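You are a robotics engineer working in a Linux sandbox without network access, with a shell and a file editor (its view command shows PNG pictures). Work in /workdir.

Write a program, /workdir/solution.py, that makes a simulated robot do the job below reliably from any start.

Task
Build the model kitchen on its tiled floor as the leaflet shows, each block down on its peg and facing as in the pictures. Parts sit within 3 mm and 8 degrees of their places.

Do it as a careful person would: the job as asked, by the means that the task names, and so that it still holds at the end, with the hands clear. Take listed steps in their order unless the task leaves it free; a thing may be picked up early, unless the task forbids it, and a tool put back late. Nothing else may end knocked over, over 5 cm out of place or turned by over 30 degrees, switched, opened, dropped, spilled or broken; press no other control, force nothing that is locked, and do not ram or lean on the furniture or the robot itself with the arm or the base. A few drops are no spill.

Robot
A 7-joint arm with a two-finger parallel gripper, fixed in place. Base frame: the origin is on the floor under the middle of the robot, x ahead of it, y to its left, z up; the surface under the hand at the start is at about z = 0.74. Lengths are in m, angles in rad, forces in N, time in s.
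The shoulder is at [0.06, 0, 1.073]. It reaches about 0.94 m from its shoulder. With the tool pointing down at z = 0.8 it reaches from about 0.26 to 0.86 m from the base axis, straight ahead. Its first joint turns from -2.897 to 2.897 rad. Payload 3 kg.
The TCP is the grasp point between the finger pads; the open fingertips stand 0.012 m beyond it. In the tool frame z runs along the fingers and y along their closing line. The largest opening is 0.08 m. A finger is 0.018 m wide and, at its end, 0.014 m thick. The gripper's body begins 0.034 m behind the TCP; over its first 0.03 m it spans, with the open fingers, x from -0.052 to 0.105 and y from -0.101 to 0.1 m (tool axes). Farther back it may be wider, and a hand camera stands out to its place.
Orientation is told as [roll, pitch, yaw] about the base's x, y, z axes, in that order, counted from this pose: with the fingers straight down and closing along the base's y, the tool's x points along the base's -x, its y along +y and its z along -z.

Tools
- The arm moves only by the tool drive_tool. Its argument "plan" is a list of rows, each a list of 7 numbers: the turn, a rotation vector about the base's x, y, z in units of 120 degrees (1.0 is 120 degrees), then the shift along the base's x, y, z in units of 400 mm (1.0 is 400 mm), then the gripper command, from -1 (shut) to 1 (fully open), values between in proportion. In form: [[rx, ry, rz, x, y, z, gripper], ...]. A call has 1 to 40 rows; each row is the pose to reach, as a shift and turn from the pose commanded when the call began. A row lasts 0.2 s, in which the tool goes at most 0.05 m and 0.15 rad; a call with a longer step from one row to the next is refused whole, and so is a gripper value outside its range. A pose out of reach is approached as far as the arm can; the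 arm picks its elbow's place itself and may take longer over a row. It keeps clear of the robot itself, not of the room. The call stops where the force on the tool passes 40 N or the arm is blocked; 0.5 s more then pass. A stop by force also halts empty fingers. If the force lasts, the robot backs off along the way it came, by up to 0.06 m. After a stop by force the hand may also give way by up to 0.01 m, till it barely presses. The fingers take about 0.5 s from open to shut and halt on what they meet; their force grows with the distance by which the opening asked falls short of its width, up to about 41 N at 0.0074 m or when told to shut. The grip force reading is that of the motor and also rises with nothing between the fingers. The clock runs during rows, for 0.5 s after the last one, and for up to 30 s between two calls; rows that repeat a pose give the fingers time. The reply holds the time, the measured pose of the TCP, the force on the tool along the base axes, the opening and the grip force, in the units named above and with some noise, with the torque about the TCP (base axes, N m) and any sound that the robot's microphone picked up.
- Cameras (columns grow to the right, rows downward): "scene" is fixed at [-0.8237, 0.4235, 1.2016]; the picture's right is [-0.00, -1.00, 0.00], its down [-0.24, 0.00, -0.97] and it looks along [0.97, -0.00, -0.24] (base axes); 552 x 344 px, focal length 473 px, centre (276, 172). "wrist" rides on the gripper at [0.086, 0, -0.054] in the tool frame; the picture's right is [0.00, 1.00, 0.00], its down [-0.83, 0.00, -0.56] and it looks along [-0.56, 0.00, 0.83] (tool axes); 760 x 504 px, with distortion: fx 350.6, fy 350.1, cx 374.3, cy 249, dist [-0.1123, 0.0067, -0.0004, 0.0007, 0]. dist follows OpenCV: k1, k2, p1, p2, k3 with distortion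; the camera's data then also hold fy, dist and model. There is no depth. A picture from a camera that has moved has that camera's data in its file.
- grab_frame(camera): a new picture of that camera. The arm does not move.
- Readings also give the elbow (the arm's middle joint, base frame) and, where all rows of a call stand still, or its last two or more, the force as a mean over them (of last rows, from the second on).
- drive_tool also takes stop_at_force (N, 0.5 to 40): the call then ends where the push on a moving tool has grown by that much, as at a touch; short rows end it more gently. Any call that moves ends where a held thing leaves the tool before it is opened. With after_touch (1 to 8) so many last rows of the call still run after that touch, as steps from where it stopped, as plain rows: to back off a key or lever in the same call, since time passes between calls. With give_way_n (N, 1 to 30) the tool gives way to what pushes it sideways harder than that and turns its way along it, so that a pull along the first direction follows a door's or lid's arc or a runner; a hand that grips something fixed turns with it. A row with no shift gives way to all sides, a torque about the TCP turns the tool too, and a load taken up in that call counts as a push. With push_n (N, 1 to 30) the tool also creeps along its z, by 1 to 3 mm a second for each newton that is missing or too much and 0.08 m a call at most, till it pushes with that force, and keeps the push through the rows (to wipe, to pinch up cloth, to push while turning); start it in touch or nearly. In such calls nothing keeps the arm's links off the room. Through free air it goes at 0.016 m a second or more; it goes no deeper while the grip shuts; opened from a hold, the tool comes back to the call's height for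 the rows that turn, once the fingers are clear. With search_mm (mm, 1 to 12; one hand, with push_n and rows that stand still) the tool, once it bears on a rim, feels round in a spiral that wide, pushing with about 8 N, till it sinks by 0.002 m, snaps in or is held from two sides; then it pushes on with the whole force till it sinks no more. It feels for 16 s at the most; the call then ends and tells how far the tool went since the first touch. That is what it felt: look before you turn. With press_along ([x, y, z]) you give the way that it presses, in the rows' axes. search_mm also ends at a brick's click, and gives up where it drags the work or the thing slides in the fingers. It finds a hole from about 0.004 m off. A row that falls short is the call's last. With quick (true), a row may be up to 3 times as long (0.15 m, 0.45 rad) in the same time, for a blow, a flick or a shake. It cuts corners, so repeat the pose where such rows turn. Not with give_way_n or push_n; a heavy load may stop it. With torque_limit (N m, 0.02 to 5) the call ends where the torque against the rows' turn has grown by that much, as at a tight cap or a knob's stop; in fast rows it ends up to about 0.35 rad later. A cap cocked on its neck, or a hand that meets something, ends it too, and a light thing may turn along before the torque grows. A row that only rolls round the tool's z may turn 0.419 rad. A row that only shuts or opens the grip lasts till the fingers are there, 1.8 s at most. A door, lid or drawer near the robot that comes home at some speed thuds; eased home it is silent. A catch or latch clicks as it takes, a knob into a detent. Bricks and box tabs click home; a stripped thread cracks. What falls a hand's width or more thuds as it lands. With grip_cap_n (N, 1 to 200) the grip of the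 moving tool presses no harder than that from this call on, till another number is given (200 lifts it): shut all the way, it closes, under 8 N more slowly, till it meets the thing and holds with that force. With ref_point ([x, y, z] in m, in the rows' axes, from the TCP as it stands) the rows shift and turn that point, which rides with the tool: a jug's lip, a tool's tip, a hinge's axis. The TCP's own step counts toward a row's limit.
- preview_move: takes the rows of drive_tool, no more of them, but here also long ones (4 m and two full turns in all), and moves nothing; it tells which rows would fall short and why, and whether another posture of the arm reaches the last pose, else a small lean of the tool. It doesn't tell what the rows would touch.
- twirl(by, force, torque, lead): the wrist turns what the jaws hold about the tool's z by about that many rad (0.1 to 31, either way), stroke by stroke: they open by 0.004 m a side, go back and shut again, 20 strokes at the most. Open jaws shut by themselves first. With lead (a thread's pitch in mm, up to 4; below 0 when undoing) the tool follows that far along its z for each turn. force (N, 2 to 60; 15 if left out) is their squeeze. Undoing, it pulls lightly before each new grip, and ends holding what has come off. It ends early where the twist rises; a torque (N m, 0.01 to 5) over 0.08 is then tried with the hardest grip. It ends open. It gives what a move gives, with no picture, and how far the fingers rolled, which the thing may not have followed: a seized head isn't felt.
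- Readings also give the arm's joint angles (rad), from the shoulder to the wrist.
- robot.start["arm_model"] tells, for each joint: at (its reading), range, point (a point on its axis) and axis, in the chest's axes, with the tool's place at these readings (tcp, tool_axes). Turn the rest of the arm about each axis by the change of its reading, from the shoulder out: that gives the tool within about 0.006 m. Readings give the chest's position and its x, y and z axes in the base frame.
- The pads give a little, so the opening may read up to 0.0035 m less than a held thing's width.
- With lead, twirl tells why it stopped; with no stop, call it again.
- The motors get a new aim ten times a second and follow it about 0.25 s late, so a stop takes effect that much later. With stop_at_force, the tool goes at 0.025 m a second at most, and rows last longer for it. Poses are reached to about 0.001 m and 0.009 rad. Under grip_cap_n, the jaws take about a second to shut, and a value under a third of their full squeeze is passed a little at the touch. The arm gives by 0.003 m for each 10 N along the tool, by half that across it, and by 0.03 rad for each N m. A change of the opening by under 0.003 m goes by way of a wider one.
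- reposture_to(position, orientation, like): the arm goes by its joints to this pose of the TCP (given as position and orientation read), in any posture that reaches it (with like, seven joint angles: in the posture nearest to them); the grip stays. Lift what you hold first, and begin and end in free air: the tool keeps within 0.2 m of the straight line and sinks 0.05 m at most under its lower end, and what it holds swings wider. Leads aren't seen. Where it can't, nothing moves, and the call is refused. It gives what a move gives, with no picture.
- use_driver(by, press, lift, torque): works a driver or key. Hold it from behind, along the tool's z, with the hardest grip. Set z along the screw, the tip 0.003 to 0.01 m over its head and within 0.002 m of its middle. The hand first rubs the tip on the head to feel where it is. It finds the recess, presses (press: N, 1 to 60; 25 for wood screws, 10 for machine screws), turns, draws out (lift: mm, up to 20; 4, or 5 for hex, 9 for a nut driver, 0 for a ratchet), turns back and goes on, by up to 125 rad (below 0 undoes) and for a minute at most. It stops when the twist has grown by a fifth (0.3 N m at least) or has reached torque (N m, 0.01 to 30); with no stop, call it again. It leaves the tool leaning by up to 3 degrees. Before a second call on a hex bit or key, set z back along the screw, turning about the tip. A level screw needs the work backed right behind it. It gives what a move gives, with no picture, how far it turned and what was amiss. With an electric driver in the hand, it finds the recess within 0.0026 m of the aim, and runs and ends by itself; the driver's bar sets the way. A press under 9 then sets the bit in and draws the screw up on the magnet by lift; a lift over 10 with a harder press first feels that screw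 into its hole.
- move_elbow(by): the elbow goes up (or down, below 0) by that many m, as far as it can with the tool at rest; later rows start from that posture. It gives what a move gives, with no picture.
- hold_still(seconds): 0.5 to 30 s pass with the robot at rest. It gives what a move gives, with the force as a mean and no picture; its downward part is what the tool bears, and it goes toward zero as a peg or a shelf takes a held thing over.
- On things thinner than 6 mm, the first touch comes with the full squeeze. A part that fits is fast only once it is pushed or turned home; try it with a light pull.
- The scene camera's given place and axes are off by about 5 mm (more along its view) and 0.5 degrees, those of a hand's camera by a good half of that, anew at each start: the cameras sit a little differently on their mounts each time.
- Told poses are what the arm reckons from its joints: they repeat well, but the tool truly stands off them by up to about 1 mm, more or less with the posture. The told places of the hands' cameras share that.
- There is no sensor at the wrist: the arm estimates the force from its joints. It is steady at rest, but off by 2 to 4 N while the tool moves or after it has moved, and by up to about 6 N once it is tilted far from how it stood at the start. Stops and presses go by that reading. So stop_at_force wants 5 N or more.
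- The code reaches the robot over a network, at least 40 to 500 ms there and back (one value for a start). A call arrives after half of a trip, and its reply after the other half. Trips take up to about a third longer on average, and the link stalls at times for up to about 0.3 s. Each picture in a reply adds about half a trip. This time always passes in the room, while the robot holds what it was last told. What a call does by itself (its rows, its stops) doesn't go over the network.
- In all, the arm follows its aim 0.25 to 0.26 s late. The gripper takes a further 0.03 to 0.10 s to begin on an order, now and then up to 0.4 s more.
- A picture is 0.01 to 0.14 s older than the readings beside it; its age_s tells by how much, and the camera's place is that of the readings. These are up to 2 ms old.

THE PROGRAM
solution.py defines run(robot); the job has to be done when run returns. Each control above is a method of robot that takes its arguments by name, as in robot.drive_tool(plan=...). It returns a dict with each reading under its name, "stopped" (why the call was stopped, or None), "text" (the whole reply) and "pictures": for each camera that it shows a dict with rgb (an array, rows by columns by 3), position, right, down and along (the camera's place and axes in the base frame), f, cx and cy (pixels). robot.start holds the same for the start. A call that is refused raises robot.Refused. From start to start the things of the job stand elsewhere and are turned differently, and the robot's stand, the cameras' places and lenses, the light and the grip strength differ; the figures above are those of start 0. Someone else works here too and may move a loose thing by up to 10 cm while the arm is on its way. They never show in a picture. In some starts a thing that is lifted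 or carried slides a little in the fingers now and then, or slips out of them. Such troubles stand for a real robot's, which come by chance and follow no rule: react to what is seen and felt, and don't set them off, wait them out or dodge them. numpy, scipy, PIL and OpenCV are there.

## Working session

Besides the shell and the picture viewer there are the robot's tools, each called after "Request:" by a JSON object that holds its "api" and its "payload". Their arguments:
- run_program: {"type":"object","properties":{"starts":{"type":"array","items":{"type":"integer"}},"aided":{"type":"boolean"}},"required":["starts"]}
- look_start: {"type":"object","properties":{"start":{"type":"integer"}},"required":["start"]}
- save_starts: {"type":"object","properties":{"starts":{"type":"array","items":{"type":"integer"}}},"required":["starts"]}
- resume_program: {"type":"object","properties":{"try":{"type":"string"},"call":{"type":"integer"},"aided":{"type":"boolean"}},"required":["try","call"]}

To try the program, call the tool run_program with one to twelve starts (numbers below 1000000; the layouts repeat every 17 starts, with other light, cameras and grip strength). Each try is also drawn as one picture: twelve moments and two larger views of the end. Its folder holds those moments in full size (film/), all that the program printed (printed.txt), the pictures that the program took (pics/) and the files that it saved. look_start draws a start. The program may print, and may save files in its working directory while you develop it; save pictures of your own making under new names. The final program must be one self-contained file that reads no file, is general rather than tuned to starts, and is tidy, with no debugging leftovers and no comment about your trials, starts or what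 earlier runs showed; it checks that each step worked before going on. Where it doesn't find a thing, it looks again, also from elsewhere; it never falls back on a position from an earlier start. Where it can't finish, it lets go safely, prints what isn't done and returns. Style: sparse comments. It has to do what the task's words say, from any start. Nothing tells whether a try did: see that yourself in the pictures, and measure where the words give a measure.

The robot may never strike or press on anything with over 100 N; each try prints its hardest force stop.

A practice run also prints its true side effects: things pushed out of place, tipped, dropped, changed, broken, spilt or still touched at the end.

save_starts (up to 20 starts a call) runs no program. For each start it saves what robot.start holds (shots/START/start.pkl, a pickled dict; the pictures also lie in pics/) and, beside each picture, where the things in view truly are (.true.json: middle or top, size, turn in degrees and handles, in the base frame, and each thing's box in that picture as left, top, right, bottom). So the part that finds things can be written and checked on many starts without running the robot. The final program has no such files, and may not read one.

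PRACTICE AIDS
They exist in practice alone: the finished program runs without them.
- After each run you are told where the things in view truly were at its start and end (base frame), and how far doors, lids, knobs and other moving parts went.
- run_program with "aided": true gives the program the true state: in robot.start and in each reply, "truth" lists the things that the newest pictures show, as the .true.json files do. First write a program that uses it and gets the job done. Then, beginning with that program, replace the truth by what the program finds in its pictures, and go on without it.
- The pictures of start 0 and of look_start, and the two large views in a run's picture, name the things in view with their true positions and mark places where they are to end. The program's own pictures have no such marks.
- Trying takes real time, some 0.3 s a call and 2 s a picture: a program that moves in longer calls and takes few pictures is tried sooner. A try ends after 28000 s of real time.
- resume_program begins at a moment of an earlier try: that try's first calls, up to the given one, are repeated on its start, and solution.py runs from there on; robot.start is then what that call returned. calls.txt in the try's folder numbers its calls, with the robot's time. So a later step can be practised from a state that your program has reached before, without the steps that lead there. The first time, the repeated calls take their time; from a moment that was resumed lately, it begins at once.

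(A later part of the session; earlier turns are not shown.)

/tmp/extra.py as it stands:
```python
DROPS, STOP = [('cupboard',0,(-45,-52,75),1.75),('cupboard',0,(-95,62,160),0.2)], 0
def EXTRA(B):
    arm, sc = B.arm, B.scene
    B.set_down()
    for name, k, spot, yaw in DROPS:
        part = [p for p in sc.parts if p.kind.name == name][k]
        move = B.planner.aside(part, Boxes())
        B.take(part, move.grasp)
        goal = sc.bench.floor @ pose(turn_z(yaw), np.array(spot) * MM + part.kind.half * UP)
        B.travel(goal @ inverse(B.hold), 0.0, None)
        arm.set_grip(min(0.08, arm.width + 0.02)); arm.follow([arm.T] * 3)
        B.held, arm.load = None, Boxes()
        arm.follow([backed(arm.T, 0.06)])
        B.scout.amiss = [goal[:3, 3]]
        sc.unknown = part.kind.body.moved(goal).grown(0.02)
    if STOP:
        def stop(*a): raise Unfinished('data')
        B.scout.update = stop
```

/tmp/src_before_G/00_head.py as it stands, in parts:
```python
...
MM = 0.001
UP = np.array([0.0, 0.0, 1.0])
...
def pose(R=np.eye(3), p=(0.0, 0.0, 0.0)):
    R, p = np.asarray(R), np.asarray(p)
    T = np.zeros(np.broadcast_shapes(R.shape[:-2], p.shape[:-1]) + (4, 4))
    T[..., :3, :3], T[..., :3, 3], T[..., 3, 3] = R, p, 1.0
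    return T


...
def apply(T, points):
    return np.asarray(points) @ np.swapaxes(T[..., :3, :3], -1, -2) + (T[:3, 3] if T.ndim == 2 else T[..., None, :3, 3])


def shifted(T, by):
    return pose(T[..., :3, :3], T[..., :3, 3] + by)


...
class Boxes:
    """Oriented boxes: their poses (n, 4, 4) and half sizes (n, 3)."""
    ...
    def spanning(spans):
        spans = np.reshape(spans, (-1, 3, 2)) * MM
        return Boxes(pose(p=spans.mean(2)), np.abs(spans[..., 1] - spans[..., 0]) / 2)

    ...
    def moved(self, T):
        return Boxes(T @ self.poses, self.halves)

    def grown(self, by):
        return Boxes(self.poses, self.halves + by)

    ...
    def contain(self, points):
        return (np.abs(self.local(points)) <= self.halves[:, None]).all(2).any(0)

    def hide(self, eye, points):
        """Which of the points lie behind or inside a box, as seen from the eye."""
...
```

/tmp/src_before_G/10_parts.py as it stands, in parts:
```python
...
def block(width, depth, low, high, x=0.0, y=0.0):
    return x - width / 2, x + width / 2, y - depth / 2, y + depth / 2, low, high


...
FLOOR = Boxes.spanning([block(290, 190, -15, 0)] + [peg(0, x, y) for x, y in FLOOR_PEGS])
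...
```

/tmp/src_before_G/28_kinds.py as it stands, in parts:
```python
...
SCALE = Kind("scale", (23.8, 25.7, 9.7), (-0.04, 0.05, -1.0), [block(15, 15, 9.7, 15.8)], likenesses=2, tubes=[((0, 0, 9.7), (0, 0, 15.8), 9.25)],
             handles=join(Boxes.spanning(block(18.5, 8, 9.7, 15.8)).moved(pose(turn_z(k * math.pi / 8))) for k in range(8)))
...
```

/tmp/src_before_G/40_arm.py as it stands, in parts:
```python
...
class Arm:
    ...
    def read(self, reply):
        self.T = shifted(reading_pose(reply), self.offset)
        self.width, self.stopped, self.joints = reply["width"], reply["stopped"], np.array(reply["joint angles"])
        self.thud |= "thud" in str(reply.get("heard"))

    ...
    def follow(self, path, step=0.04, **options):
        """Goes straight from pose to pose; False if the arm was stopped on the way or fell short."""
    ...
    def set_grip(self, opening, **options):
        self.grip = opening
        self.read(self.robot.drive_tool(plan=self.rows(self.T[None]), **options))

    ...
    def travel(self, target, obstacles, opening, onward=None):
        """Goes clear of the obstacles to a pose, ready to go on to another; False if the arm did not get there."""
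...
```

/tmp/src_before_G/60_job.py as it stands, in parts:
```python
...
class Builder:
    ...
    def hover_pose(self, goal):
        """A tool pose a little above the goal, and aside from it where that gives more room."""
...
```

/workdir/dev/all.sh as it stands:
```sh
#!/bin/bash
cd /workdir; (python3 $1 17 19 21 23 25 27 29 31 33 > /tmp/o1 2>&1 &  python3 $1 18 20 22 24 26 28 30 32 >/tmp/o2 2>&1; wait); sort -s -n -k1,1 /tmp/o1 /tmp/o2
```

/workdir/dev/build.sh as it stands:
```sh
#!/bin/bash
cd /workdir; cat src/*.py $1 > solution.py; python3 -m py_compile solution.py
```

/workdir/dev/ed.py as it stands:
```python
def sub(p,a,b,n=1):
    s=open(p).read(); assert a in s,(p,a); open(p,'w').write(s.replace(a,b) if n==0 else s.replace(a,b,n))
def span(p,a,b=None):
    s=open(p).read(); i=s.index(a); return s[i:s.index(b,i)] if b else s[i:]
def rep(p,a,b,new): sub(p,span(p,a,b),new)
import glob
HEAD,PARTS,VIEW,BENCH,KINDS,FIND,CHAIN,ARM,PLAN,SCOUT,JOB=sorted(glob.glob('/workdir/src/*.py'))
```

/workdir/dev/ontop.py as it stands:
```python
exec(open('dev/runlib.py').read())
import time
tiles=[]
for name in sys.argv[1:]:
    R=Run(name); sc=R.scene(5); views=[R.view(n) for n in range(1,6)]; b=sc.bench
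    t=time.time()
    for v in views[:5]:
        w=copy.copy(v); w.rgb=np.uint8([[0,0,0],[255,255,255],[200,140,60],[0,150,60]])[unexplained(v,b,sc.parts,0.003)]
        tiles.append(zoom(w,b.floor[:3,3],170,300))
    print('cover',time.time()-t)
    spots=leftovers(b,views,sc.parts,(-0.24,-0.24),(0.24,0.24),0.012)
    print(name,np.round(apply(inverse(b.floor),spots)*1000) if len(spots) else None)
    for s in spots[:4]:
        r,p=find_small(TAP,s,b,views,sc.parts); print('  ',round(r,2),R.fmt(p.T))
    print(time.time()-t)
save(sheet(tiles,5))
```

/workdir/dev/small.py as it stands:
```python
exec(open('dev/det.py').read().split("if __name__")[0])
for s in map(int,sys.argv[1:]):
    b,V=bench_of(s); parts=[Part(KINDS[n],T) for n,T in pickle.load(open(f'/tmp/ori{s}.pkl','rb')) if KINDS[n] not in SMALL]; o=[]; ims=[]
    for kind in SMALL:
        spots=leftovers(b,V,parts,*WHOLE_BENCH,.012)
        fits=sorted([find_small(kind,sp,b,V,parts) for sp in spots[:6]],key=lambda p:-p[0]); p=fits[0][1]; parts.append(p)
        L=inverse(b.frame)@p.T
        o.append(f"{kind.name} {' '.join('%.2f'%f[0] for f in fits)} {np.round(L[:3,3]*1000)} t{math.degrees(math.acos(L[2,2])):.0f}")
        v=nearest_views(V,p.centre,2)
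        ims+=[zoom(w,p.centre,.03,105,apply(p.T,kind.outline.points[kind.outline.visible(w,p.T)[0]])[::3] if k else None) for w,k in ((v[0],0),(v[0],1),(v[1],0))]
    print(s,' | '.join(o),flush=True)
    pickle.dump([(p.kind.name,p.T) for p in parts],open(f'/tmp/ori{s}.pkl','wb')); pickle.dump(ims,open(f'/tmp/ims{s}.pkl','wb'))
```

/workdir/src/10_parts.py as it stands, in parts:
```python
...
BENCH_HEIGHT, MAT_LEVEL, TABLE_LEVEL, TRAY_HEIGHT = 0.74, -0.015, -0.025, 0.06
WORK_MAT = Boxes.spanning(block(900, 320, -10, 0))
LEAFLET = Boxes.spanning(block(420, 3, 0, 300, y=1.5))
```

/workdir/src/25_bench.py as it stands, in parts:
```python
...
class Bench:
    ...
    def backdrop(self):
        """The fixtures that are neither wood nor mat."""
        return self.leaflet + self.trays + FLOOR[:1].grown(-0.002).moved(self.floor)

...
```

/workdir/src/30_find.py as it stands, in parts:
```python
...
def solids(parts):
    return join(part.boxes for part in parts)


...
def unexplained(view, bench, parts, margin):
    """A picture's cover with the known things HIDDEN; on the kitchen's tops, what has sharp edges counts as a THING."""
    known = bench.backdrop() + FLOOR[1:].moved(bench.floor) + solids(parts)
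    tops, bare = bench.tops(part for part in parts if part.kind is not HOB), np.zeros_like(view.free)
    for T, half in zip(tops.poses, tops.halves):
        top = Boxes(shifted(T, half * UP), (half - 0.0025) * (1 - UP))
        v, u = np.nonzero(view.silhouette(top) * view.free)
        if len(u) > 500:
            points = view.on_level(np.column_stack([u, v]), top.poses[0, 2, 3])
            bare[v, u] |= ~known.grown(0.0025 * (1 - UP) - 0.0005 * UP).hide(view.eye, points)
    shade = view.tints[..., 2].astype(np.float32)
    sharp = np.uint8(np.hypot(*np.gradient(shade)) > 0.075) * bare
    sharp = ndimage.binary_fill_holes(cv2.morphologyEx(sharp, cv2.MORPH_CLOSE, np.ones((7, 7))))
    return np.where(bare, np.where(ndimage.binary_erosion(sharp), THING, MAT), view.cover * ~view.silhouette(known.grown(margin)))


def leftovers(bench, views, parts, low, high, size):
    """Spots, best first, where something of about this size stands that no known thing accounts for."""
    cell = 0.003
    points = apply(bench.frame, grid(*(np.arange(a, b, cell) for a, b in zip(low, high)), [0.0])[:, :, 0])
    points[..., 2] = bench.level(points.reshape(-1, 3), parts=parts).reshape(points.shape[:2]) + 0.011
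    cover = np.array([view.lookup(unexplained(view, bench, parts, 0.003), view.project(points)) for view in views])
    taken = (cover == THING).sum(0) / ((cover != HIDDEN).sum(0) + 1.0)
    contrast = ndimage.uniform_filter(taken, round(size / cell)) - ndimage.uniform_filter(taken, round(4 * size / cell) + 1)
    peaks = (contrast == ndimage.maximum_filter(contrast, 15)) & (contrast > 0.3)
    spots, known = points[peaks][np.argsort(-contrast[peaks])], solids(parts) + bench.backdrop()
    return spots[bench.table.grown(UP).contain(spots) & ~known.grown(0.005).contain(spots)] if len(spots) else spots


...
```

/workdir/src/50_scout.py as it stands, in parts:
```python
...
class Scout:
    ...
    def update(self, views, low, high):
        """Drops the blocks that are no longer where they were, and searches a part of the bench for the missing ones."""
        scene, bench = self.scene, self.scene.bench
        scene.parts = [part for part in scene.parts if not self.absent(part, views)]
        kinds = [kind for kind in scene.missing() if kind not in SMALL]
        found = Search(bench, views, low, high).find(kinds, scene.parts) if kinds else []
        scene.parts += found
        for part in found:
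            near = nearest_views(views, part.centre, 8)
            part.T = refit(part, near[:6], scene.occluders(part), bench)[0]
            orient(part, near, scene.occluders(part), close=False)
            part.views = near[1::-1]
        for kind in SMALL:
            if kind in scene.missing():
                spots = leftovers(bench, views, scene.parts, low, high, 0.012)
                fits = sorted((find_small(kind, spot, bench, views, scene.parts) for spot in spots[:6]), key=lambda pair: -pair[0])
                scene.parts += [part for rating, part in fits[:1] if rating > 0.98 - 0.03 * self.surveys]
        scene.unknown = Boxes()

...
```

View /workdir/pics/a.png

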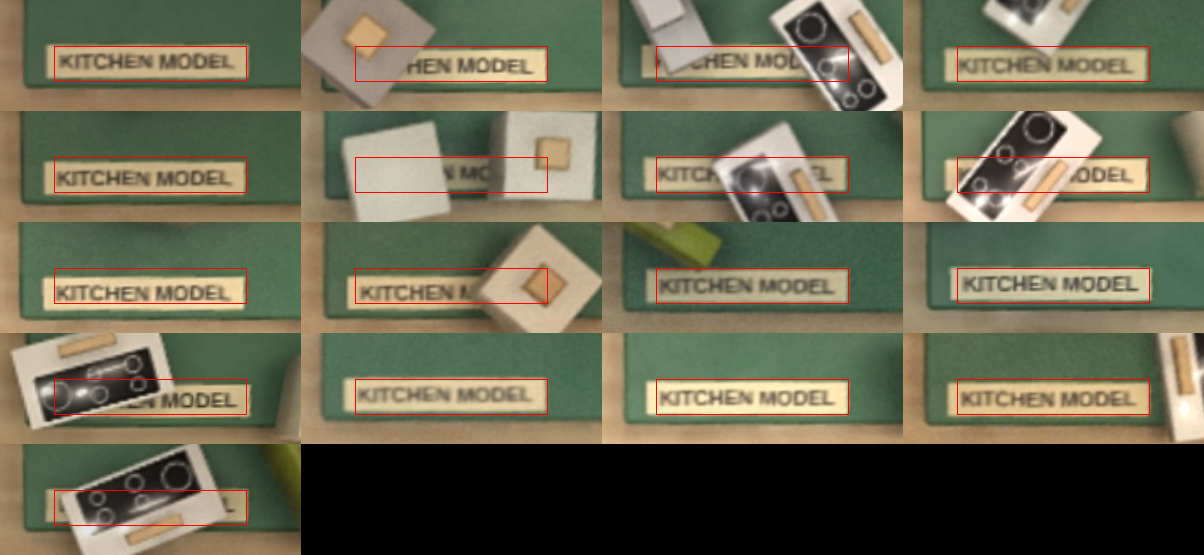

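```bash
cd /workdir && cat > /tmp/g7.py <<'EOF'
exec(open('dev/ed.py').read())
sub(PARTS, "WORK_MAT = Boxes.spanning(block(900, 320, -10, 0))", "WORK_MAT, MAT_LABEL = Boxes.spanning(block(900, 320, -10, 0)), Boxes.spanning(block(106, 23, -1, 0, -387, -147))")
sub(FIND, "known = bench.backdrop() + FLOOR[1:].moved(bench.floor) + solids(parts)", "known = bench.backdrop() + FLOOR[1:].moved(bench.floor) + MAT_LABEL.moved(bench.frame) + solids(parts)")
sub(FIND, """    spots, known = points[peaks][np.argsort(-contrast[peaks])], solids(parts) + bench.backdrop()
    return spots[bench.table.grown(UP).contain(spots) & ~known.grown(0.005).contain(spots)] if len(spots) else spots
""", """    spots, known = points[peaks][np.argsort(-contrast[peaks])], (solids(parts) + bench.backdrop()).grown(0.005)
    return [spot for spot in spots if bench.table.grown(UP).contain(spot[None])[0] and not known.contain(spot[None])[0]
            and not bench.leaflet.grown(0.015).hide(spot + UP, spot[None])[0]]
""")
sub(SCOUT, "rating > 0.98 - 0.03 * self.surveys", "rating > 0.92 - 0.02 * self.surveys")
EOF
python3 /tmp/g7.py; time dev/all.sh dev/small.py; python3 dev/ontop.py 026_start63 027_start63 028_start63
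```

```text
17 scale 1.20 0.78 [277. 172.   1.] t18 | tap 1.19 [413.  25.   7.] t2
18 scale 1.57 0.80 [430. 132.   6.] t0 | tap 1.23 [443.  63.   6.] t3
19 scale 1.58 0.86 0.65 0.43 [ 67. 144.   6.] t2 | tap 1.30 0.48 0.37 [438.  12.   7.] t2
20 scale 1.27 0.76 [461.  76.   1.] t29 | tap 0.94 [478.  21.  -3.] t86
21 scale 1.46 0.70 [266. 174.   0.] t19 | tap 1.25 [223.  67.   6.] t1
22 scale 1.57 0.80 0.68 0.64 0.62 [ 96. 172.  -4.] t2 | tap 1.17 0.83 0.78 0.77 [468. -59.  -4.] t2
23 scale 1.50 0.76 0.62 [234.  66.   6.] t1 | tap 1.21 0.79 [372.  81.   6.] t1
24 scale 1.59 0.83 0.68 0.68 0.67 0.67 [119. 131.   6.] t0 | tap 1.24 0.79 0.76 0.73 0.71 0.69 [ -21. -159.    6.] t2
25 scale 1.47 0.76 [  64. -182.   -5.] t1 | tap 1.15 [471.  96.  -4.] t1
26 scale 1.54 0.91 [198.  89.   5.] t1 | tap 1.17 [463.  30.  -3.] t6
27 scale 1.58 0.79 [376. -10.   5.] t0 | tap 1.05 [363. 183.  -6.] t3
28 scale 1.33 0.86 0.72 0.62 0.59 [ 323. -166.    3.] t16 | tap 1.17 0.87 0.78 0.52 [ 436. -109.    6.] t3
29 scale 1.57 0.80 0.68 0.67 0.66 0.64 [188. -92.   6.] t1 | tap 1.22 0.79 0.78 0.76 0.76 [  76. -175.   -4.] t3
30 scale 1.49 0.68 0.66 [284. -80.   5.] t1 | tap 1.03 0.82 [470. 105.  -3.] t85
31 scale 1.58 0.69 0.64 0.48 0.45 [362. 190.  -5.] t2 | tap 1.27 0.69 0.48 0.47 [ 223. -124.    6.] t2
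32 scale 1.58 0.72 0.68 0.67 [283. 116.   5.] t1 | tap 1.10 0.76 0.72 [478. 110.  -5.] t4
33 scale 1.54 1.13 0.67 0.63 [230.  56.   6.] t1 | tap 1.14 0.81 0.67 [249. 177.  -2.] t89
cover 1.74241304397583
026_start63 [[-24. -50.  73.]
 [216. 173.  -4.]]
   1.27 (-24.4,-50.2,68.4 y-0.5 t1.3)
   0.44 (239.3,190.7,12.1 y-46.4 t167.2)
6.7734534740448
cover 1.5900440216064453
027_start63 [[  87.  -46.   11.]
 [-159.  175.   -4.]
 [ 135.   77.  158.]
 [  42.  154.   -4.]
 [  42.  157.   -4.]]
   1.05 (85.2,-47.7,7.2 y-0.8 t1.0)
   0.76 (-168.4,185.9,-7.8 y-51.5 t86.4)
   0.05 (134.8,55.5,152.9 y149.3 t0.0)
   0.59 (45.3,158.8,-8.7 y-160.4 t88.8)
8.60752820968628
cover 1.6507294178009033
028_start63 [[  36.  190.   -4.]
 [   9.  -11.   11.]
 [ -30.  190.   -4.]
 [-126.  190.   -4.]
 [ 108.  194.   -4.]]
   0.29 (44.5,193.2,-8.0 y142.2 t6.4)
   1.0 (11.0,-11.1,6.8 y-2.3 t4.0)
   0.43 (-33.4,187.2,-7.2 y148.7 t9.6)
   0.63 (-121.1,171.7,-7.8 y-21.6 t89.0)
11.571309566497803
real	2m26.004s
user	4m16.272s
sys	0m21.606s
```

```bash
cd /workdir && cat > dev/drop2.txt <<'EOF'
def EXTRA(B):
    arm, sc = B.arm, B.scene
    def drop(spot):
        target = pose(arm.T[:3, :3], apply(sc.bench.floor, np.array(spot) * MM))
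        arm.follow([shifted(arm.T, 0.03 * UP), pose(arm.T[:3, :3], np.r_[target[:2, 3], arm.T[2, 3] + 0.03]), target, target])
        arm.set_grip(0.05); arm.follow([arm.T] * 3)
        B.scout.amiss.append(arm.T[:3, 3]); B.held, arm.load = None, Boxes()
    drop((10, 0, 110))
    put, todo = B.put, [(-30, -55, 110)]
    def put2(goal, slot, *a):
        if slot and B.held.kind is SCALE and todo:
            B.travel(shifted(B.hover_pose(goal), 0.01 * UP), 0.0, None)
            return drop(todo.pop())
        return put(goal, slot, *a)
    B.put = put2
EOF
python3 dev/resume.py 024_start63 136 dev/drop2.txt
```

```text
call 501 held tap
```

Request:
{"api": "resume_program", "payload": {"try": "024_start63", "call": 501}}

```text
start 63: the program ran to its end; ended at 1677 s after 226 calls; force stops 0; side effects: none; picture: runs/032_start63/film.png
truly, at the start (base frame, m): model floor middle [0.366, 0.338, 0.76], turned -45.0 degrees; wide drawer block middle [0.158, 0.448, 0.779], turned -50.0 degrees; hob worktop block middle [0.006, 0.567, 0.758], turned -30.0 degrees; splashback block middle [0.148, 0.638, 0.77], turned -101.0 degrees; cooker hood block middle [0.366, 0.549, 0.775], turned 24.0 degrees; low drawer block middle [0.132, 0.73, 0.769], turned 97.0 degrees; double oven block middle [0.243, 0.638, 0.788], turned -161.0 degrees; top cupboard block middle [0.354, 0.709, 0.762], turned -178.0 degrees; tall larder block middle [0.619, 0.355, 0.823], turned 87.0 degrees; low drawer block middle [0.075, 0.475, 0.769], turned -56.0 degrees; coffee machine block middle [0.174, 0.526, 0.788], turned 5.0 degrees; top cupboard block middle [0.247, 0.78, 0.762], turned 41.0 degrees; tall larder block middle [0.659, 0.195, 0.823], turned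 39.0 degrees; tall fridge block middle [0.646, 0.275, 0.823], turned 65.0 degrees; island unit block middle [0.745, 0.296, 0.768], turned 21.0 degrees; island unit block middle [0.53, 0.209, 0.778], turned 122.0 degrees
truly, at the end (base frame, m): model floor middle [0.366, 0.338, 0.76], turned -45.0 degrees; wide drawer block middle [0.425, 0.367, 0.794], turned -45.0 degrees; hob worktop block middle [0.425, 0.367, 0.825], turned -45.0 degrees; splashback block middle [0.434, 0.376, 0.847], turned 135.0 degrees; cooker hood block middle [0.432, 0.373, 0.886], turned -45.0 degrees; low drawer block middle [0.465, 0.327, 0.784], turned -45.0 degrees; double oven block middle [0.385, 0.408, 0.836], turned -45.0 degrees; top cupboard block middle [0.386, 0.408, 0.89], turned 45.0 degrees; tall larder block middle [0.326, 0.466, 0.838], turned -44.0 degrees; low drawer block middle [0.385, 0.408, 0.784], turned -45.0 degrees; coffee machine block middle [0.465, 0.327, 0.836], turned -44.0 degrees; top cupboard block middle [0.465, 0.327, 0.89], turned -45.0 degrees; tall larder block middle [0.494, 0.298, 0.838], turned -45.0 degrees; tall fridge block middle [0.356, 0.437, 0.838], turned -45.0 degrees; island unit block middle [0.31, 0.324, 0.793], turned -45.0 degrees; island unit block middle [0.273, 0.36, 0.793], turned -45.0 degrees
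The kitchen is built.
t=1677 cpu=108 pics=67 open=0
```

```bash
cd /workdir && grep '^#' runs/032_start63/log.txt | grep -v -E "refit|orient|creep" | cut -c1-170 | head -90
```

```text
# recover 
#     find_small 0.8968 <tap (10.2,2.4,7.2 y-1.3 t3.5) riv23>
#     find_small 0.4152 <tap (18.6,185.5,-5.7 y-99.7 t59.6) riv23>
#     find_small 0.3511 <tap (18.4,188.6,-5.6 y-99.8 t59.2) riv23>
#     find_small 0.0500 <tap (-9.2,181.4,-9.1 y149.3 t0.0) riv23>
#     find_small 0.0500 <tap (-9.2,184.4,-9.1 y149.3 t0.0) riv23>
#     find_small 0.2138 <tap (135.8,74.6,153.0 y-18.0 t4.2) riv23>
# update  [-0.23086002 -0.24      ] [0.24913998 0.19927309] => None missing ['tap']
# <scale (186.5,-52.6,-9.1 y-145.7 t2.5) riv6>
#     find_small 0.9361 <tap (9.9,2.3,6.7 y-4.1 t9.7) riv23>
#     find_small 0.6735 <tap (-6.1,96.3,20.3 y80.8 t105.1) riv23>
#     find_small 0.7365 <tap (-433.6,367.0,-17.4 y1.9 t11.4) riv23>
# update  -0.7200 -0.2400 0.7800 0.4200 => None missing []
# <scale (186.5,-52.6,-9.1 y-145.7 t2.5) riv6>
# <tap (9.9,2.3,6.7 y-4.1 t9.7) riv23>
# inspect <tap (9.9,2.3,6.7 y-4.1 t9.7) riv23>
#     find_small 1.0988 <tap (9.7,2.1,6.5 y0.3 t1.4) riv23>
#     refind_small (9.7,2.1,6.5 y0.4 t1.1) 0.6955
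# take <island top (-30.5,-50.0,56.5 y-0.0 t0.0) riv0> grasp(w54 c0.50 at[53.  0.  8.] z[ 0.  0. -1.] x[1. 0. 0.])
# absent <tap (10.0,2.1,6.4 y-4.1 t0.7) riv2>   => False 0.43 0.27
# check_hold  =>  share 0.66 d [-0.1 -0.6 -0.7] rot [ 0.  -0.2  0.3]
# put (-269.7,-29.7,-9.5 y90.0 t0.0) None
# check_hold  =>  share 0.77 d [ 0.1 -0.6 -0.8] rot [ 0.1 -0.   0.3]
# lower (-269.7,-29.7,-9.5 y90.0 t0.0) => 0.0002 (-270.2,-28.4,-9.1 y90.1 t0.1)
# take <tap (10.0,2.1,6.4 y-4.1 t0.7) riv2> grasp(w4 c0.44 H at[ 0.  1. 27.] z[ 0.    0.26 -0.97] x[ 0.  -1.  -0.3])
# check_hold  =>  share 0.46 d [-1.3  0.2  0.9] rot [ 1.3 -0.9  1.4]
# put (280.3,-69.4,-9.1 y90.0 t0.0) None
# check_hold  =>  share 0.70 d [-1.5 -0.2  1. ] rot [ 1.3 -0.7  1.4]
# lower (280.3,-69.4,-9.1 y90.0 t0.0) => -0.0003 (280.2,-69.3,-9.4 y90.1 t0.5)
# take <island top (-270.4,-28.0,-9.3 y90.2 t0.0) riv0> grasp(w54 c0.50 at[53.  0.  8.] z[ 0.  0. -1.] x[1. 0. 0.])
# check_hold  =>  share 0.75 d [-0.7 -0.2 -0.2] rot [ 0.1  0.1 -0.3]
# put (-30.5,-50.0,56.5 y-0.0 t0.0) slot
# check_hold  =>  share 0.70 d [-1.  -0.2 -0.1] rot [ 0.1 -0.2 -0.3]
# lower (-31.4,-49.5,56.7 y-0.2 t0.2) => -0.0001 (-31.8,-49.7,56.7 y-0.1 t0.3)
# misfit <island top (-30.5,-50.0,56.5 y-0.0 t0.0) riv0>  => (-30.8,-50.4,55.9 y0.1 t0.4) 0.8866 0.0011 
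# inspect <tap (282.3,-69.4,-9.2 y90.4 t0.0) riv2>
#     find_small 1.0162 <tap (282.4,-69.1,-8.3 y91.2 t0.9) riv23>
#     refind_small (282.5,-69.2,-8.2 y91.7 t0.8) 0.6646
# take <tap (282.4,-69.6,-8.4 y93.3 t1.7) riv0> grasp(w14 c0.32 at[ 0.  0. 10.] z[ 0. -0. -1.] x[ 0.  1. -0.])
# go_by_joints 2.7930 0.4000 -2.3530 1.5000 0 1.9219 0.4520 => None 
# go_by_joints 0.4400 0.4000 0 1.5000 0 1.2400 0.4520 => None 
# check_hold  =>  share 0.68 d [ 0.2 -0.5  0.4] rot [-0.  -0.3 -0. ]
# put (16.7,-66.0,67.9 y-0.0 t0.0) slot
# check_hold  =>  share 0.69 d [ 0.2 -0.6  0.2] rot [-0.   0.4  0. ]
# lower (15.7,-66.4,67.8 y0.0 t0.1) => 0.0007 (16.4,-66.4,68.5 y0.4 t0.3)
# misfit <tap (16.7,-66.0,67.9 y-0.0 t0.0) riv0>  => (16.8,-65.9,67.8 y0.1 t0.5) 0.5125 0.0004 
# misfit <tap (16.7,-66.0,67.9 y-0.0 t0.0) riv0>  => (17.0,-65.9,67.8 y0.4 t0.5) 0.5637 0.0005 
# inspect <scale (186.5,-52.6,-9.1 y-145.7 t2.5) riv6>
#     find_small 1.3257 <scale (184.9,-53.1,-9.5 y34.6 t0.5) riv6>
#     refind_small (184.9,-53.1,-9.5 y-145.3 t0.5) 0.7588
# take <scale (185.1,-53.2,-9.4 y34.8 t0.7) riv0> grasp(w24 c0.42 at[ 0. -0.  9.] z[ 0.  0. -1.] x[ 0. -1. -0.])
# check_hold  =>  share 0.68 d [-0.3 -0.4  0.3] rot [ 0.  -0.3 -0. ]
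# recover 
#     find_small 1.5420 <scale (-29.6,-54.7,67.7 y-179.7 t0.9) riv6>
#     find_small 0.0500 <scale (-21.7,163.4,-10.2 y149.3 t0.0) riv6>
#     find_small 0.3274 <scale (-104.8,186.7,-2.4 y-104.2 t93.6) riv6>
#     find_small 0.2918 <scale (-111.8,186.4,-0.4 y-77.5 t92.4) riv6>
#     find_small 0.4286 <scale (-106.9,181.7,-13.2 y83.5 t7.1) riv6>
#     find_small 0.6536 <scale (-96.2,184.0,-2.0 y-115.3 t89.7) riv6>
# update  [-0.27041282 -0.24      ] [0.20958718 0.14483646] => None missing []
# <scale (-29.6,-54.7,67.7 y-179.7 t0.9) riv6>
# inspect <scale (-29.6,-54.7,67.7 y-179.7 t0.9) riv6>
#     find_small 1.2468 <scale (-30.0,-55.0,67.6 y-0.2 t0.8) riv6>
#     refind_small (-30.0,-55.0,67.6 y179.7 t0.9) 0.7594
# take <scale (-29.9,-54.9,68.0 y-0.1 t0.4) riv0> grasp(w24 c0.42 at[ 0. -0.  9.] z[ 0.  0. -1.] x[ 0. -1. -0.])
# check_hold  =>  share 0.70 d [-1.2 -0.4 -0.1] rot [-0.  -1.3  0. ]
# put (-80.5,-45.5,66.8 y-0.0 t0.0) slot
# check_hold  =>  share 0.59 d [-1.4 -0.5  0.1] rot [-0.1 -1.3  0.1]
# lower (-79.9,-45.6,67.3 y0.4 t0.2) => 0.0003 (-80.6,-45.2,67.6 y0.6 t0.3)
# misfit <scale (-80.5,-45.5,66.8 y-0.0 t0.0) riv0>  => (-80.6,-45.2,66.2 y0.2 t0.3) 0.7517 0.0008 
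# check_kitchen 
# misfit <hob (20.5,62.0,57.0 y-0.0 t0.0) riv0>  => (20.3,61.9,56.5 y-0.2 t3.8) 0.8663 0.0011 
# misfit <hood (20.5,71.0,114.0 y-0.0 t0.0) riv0>  => (20.5,70.8,113.8 y0.2 t0.3) 0.8120 0.0005 
# misfit <cupboard (-36.5,62.0,125.0 y-0.0 t0.0) riv1>  => (-36.2,62.7,125.1 y-0.4 t0.7) 0.7587 0.0012 
# misfit <cupboard (77.5,62.0,125.0 y-0.0 t0.0) riv0>  => (77.0,61.3,125.3 y-0.4 t0.4) 0.8207 0.0012 
# misfit <fridge (-77.5,62.0,73.5 y-0.0 t0.0) riv0>  => (-77.1,61.5,73.2 y2.0 t0.7) 0.7449 0.0025 
# misfit <larder (-118.5,62.0,73.5 y-0.0 t0.0) riv0>  => (-119.1,62.1,73.1 y0.6 t0.4) 0.7186 0.0012 
# misfit <larder (118.5,62.0,73.5 y-0.0 t0.0) riv0>  => (118.4,62.3,73.5 y0.2 t0.2) 0.7430 0.0006 
# misfit <island top (-30.5,-50.0,56.5 y-0.0 t0.0) riv0>  => (-30.9,-50.2,56.4 y0.6 t0.0) 0.6600 0.0012 
# misfit <tap (16.7,-66.0,67.9 y-0.0 t0.0) riv0>  => (16.8,-65.1,68.6 y-0.2 t1.0) 0.6346 0.0013 
# misfit <scale (-80.5,-45.5,66.8 y-0.0 t0.0) riv0>  => (-80.6,-45.1,66.7 y-0.7 t0.6) 0.8400 0.0006 
```

```bash
cd /workdir && dev/build.sh dev/logger.py && cp solution.py dev/solution_033.txt && python3 -c "import ast;ast.parse(open('solution.py').read())"
```

```text
(no output)
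```

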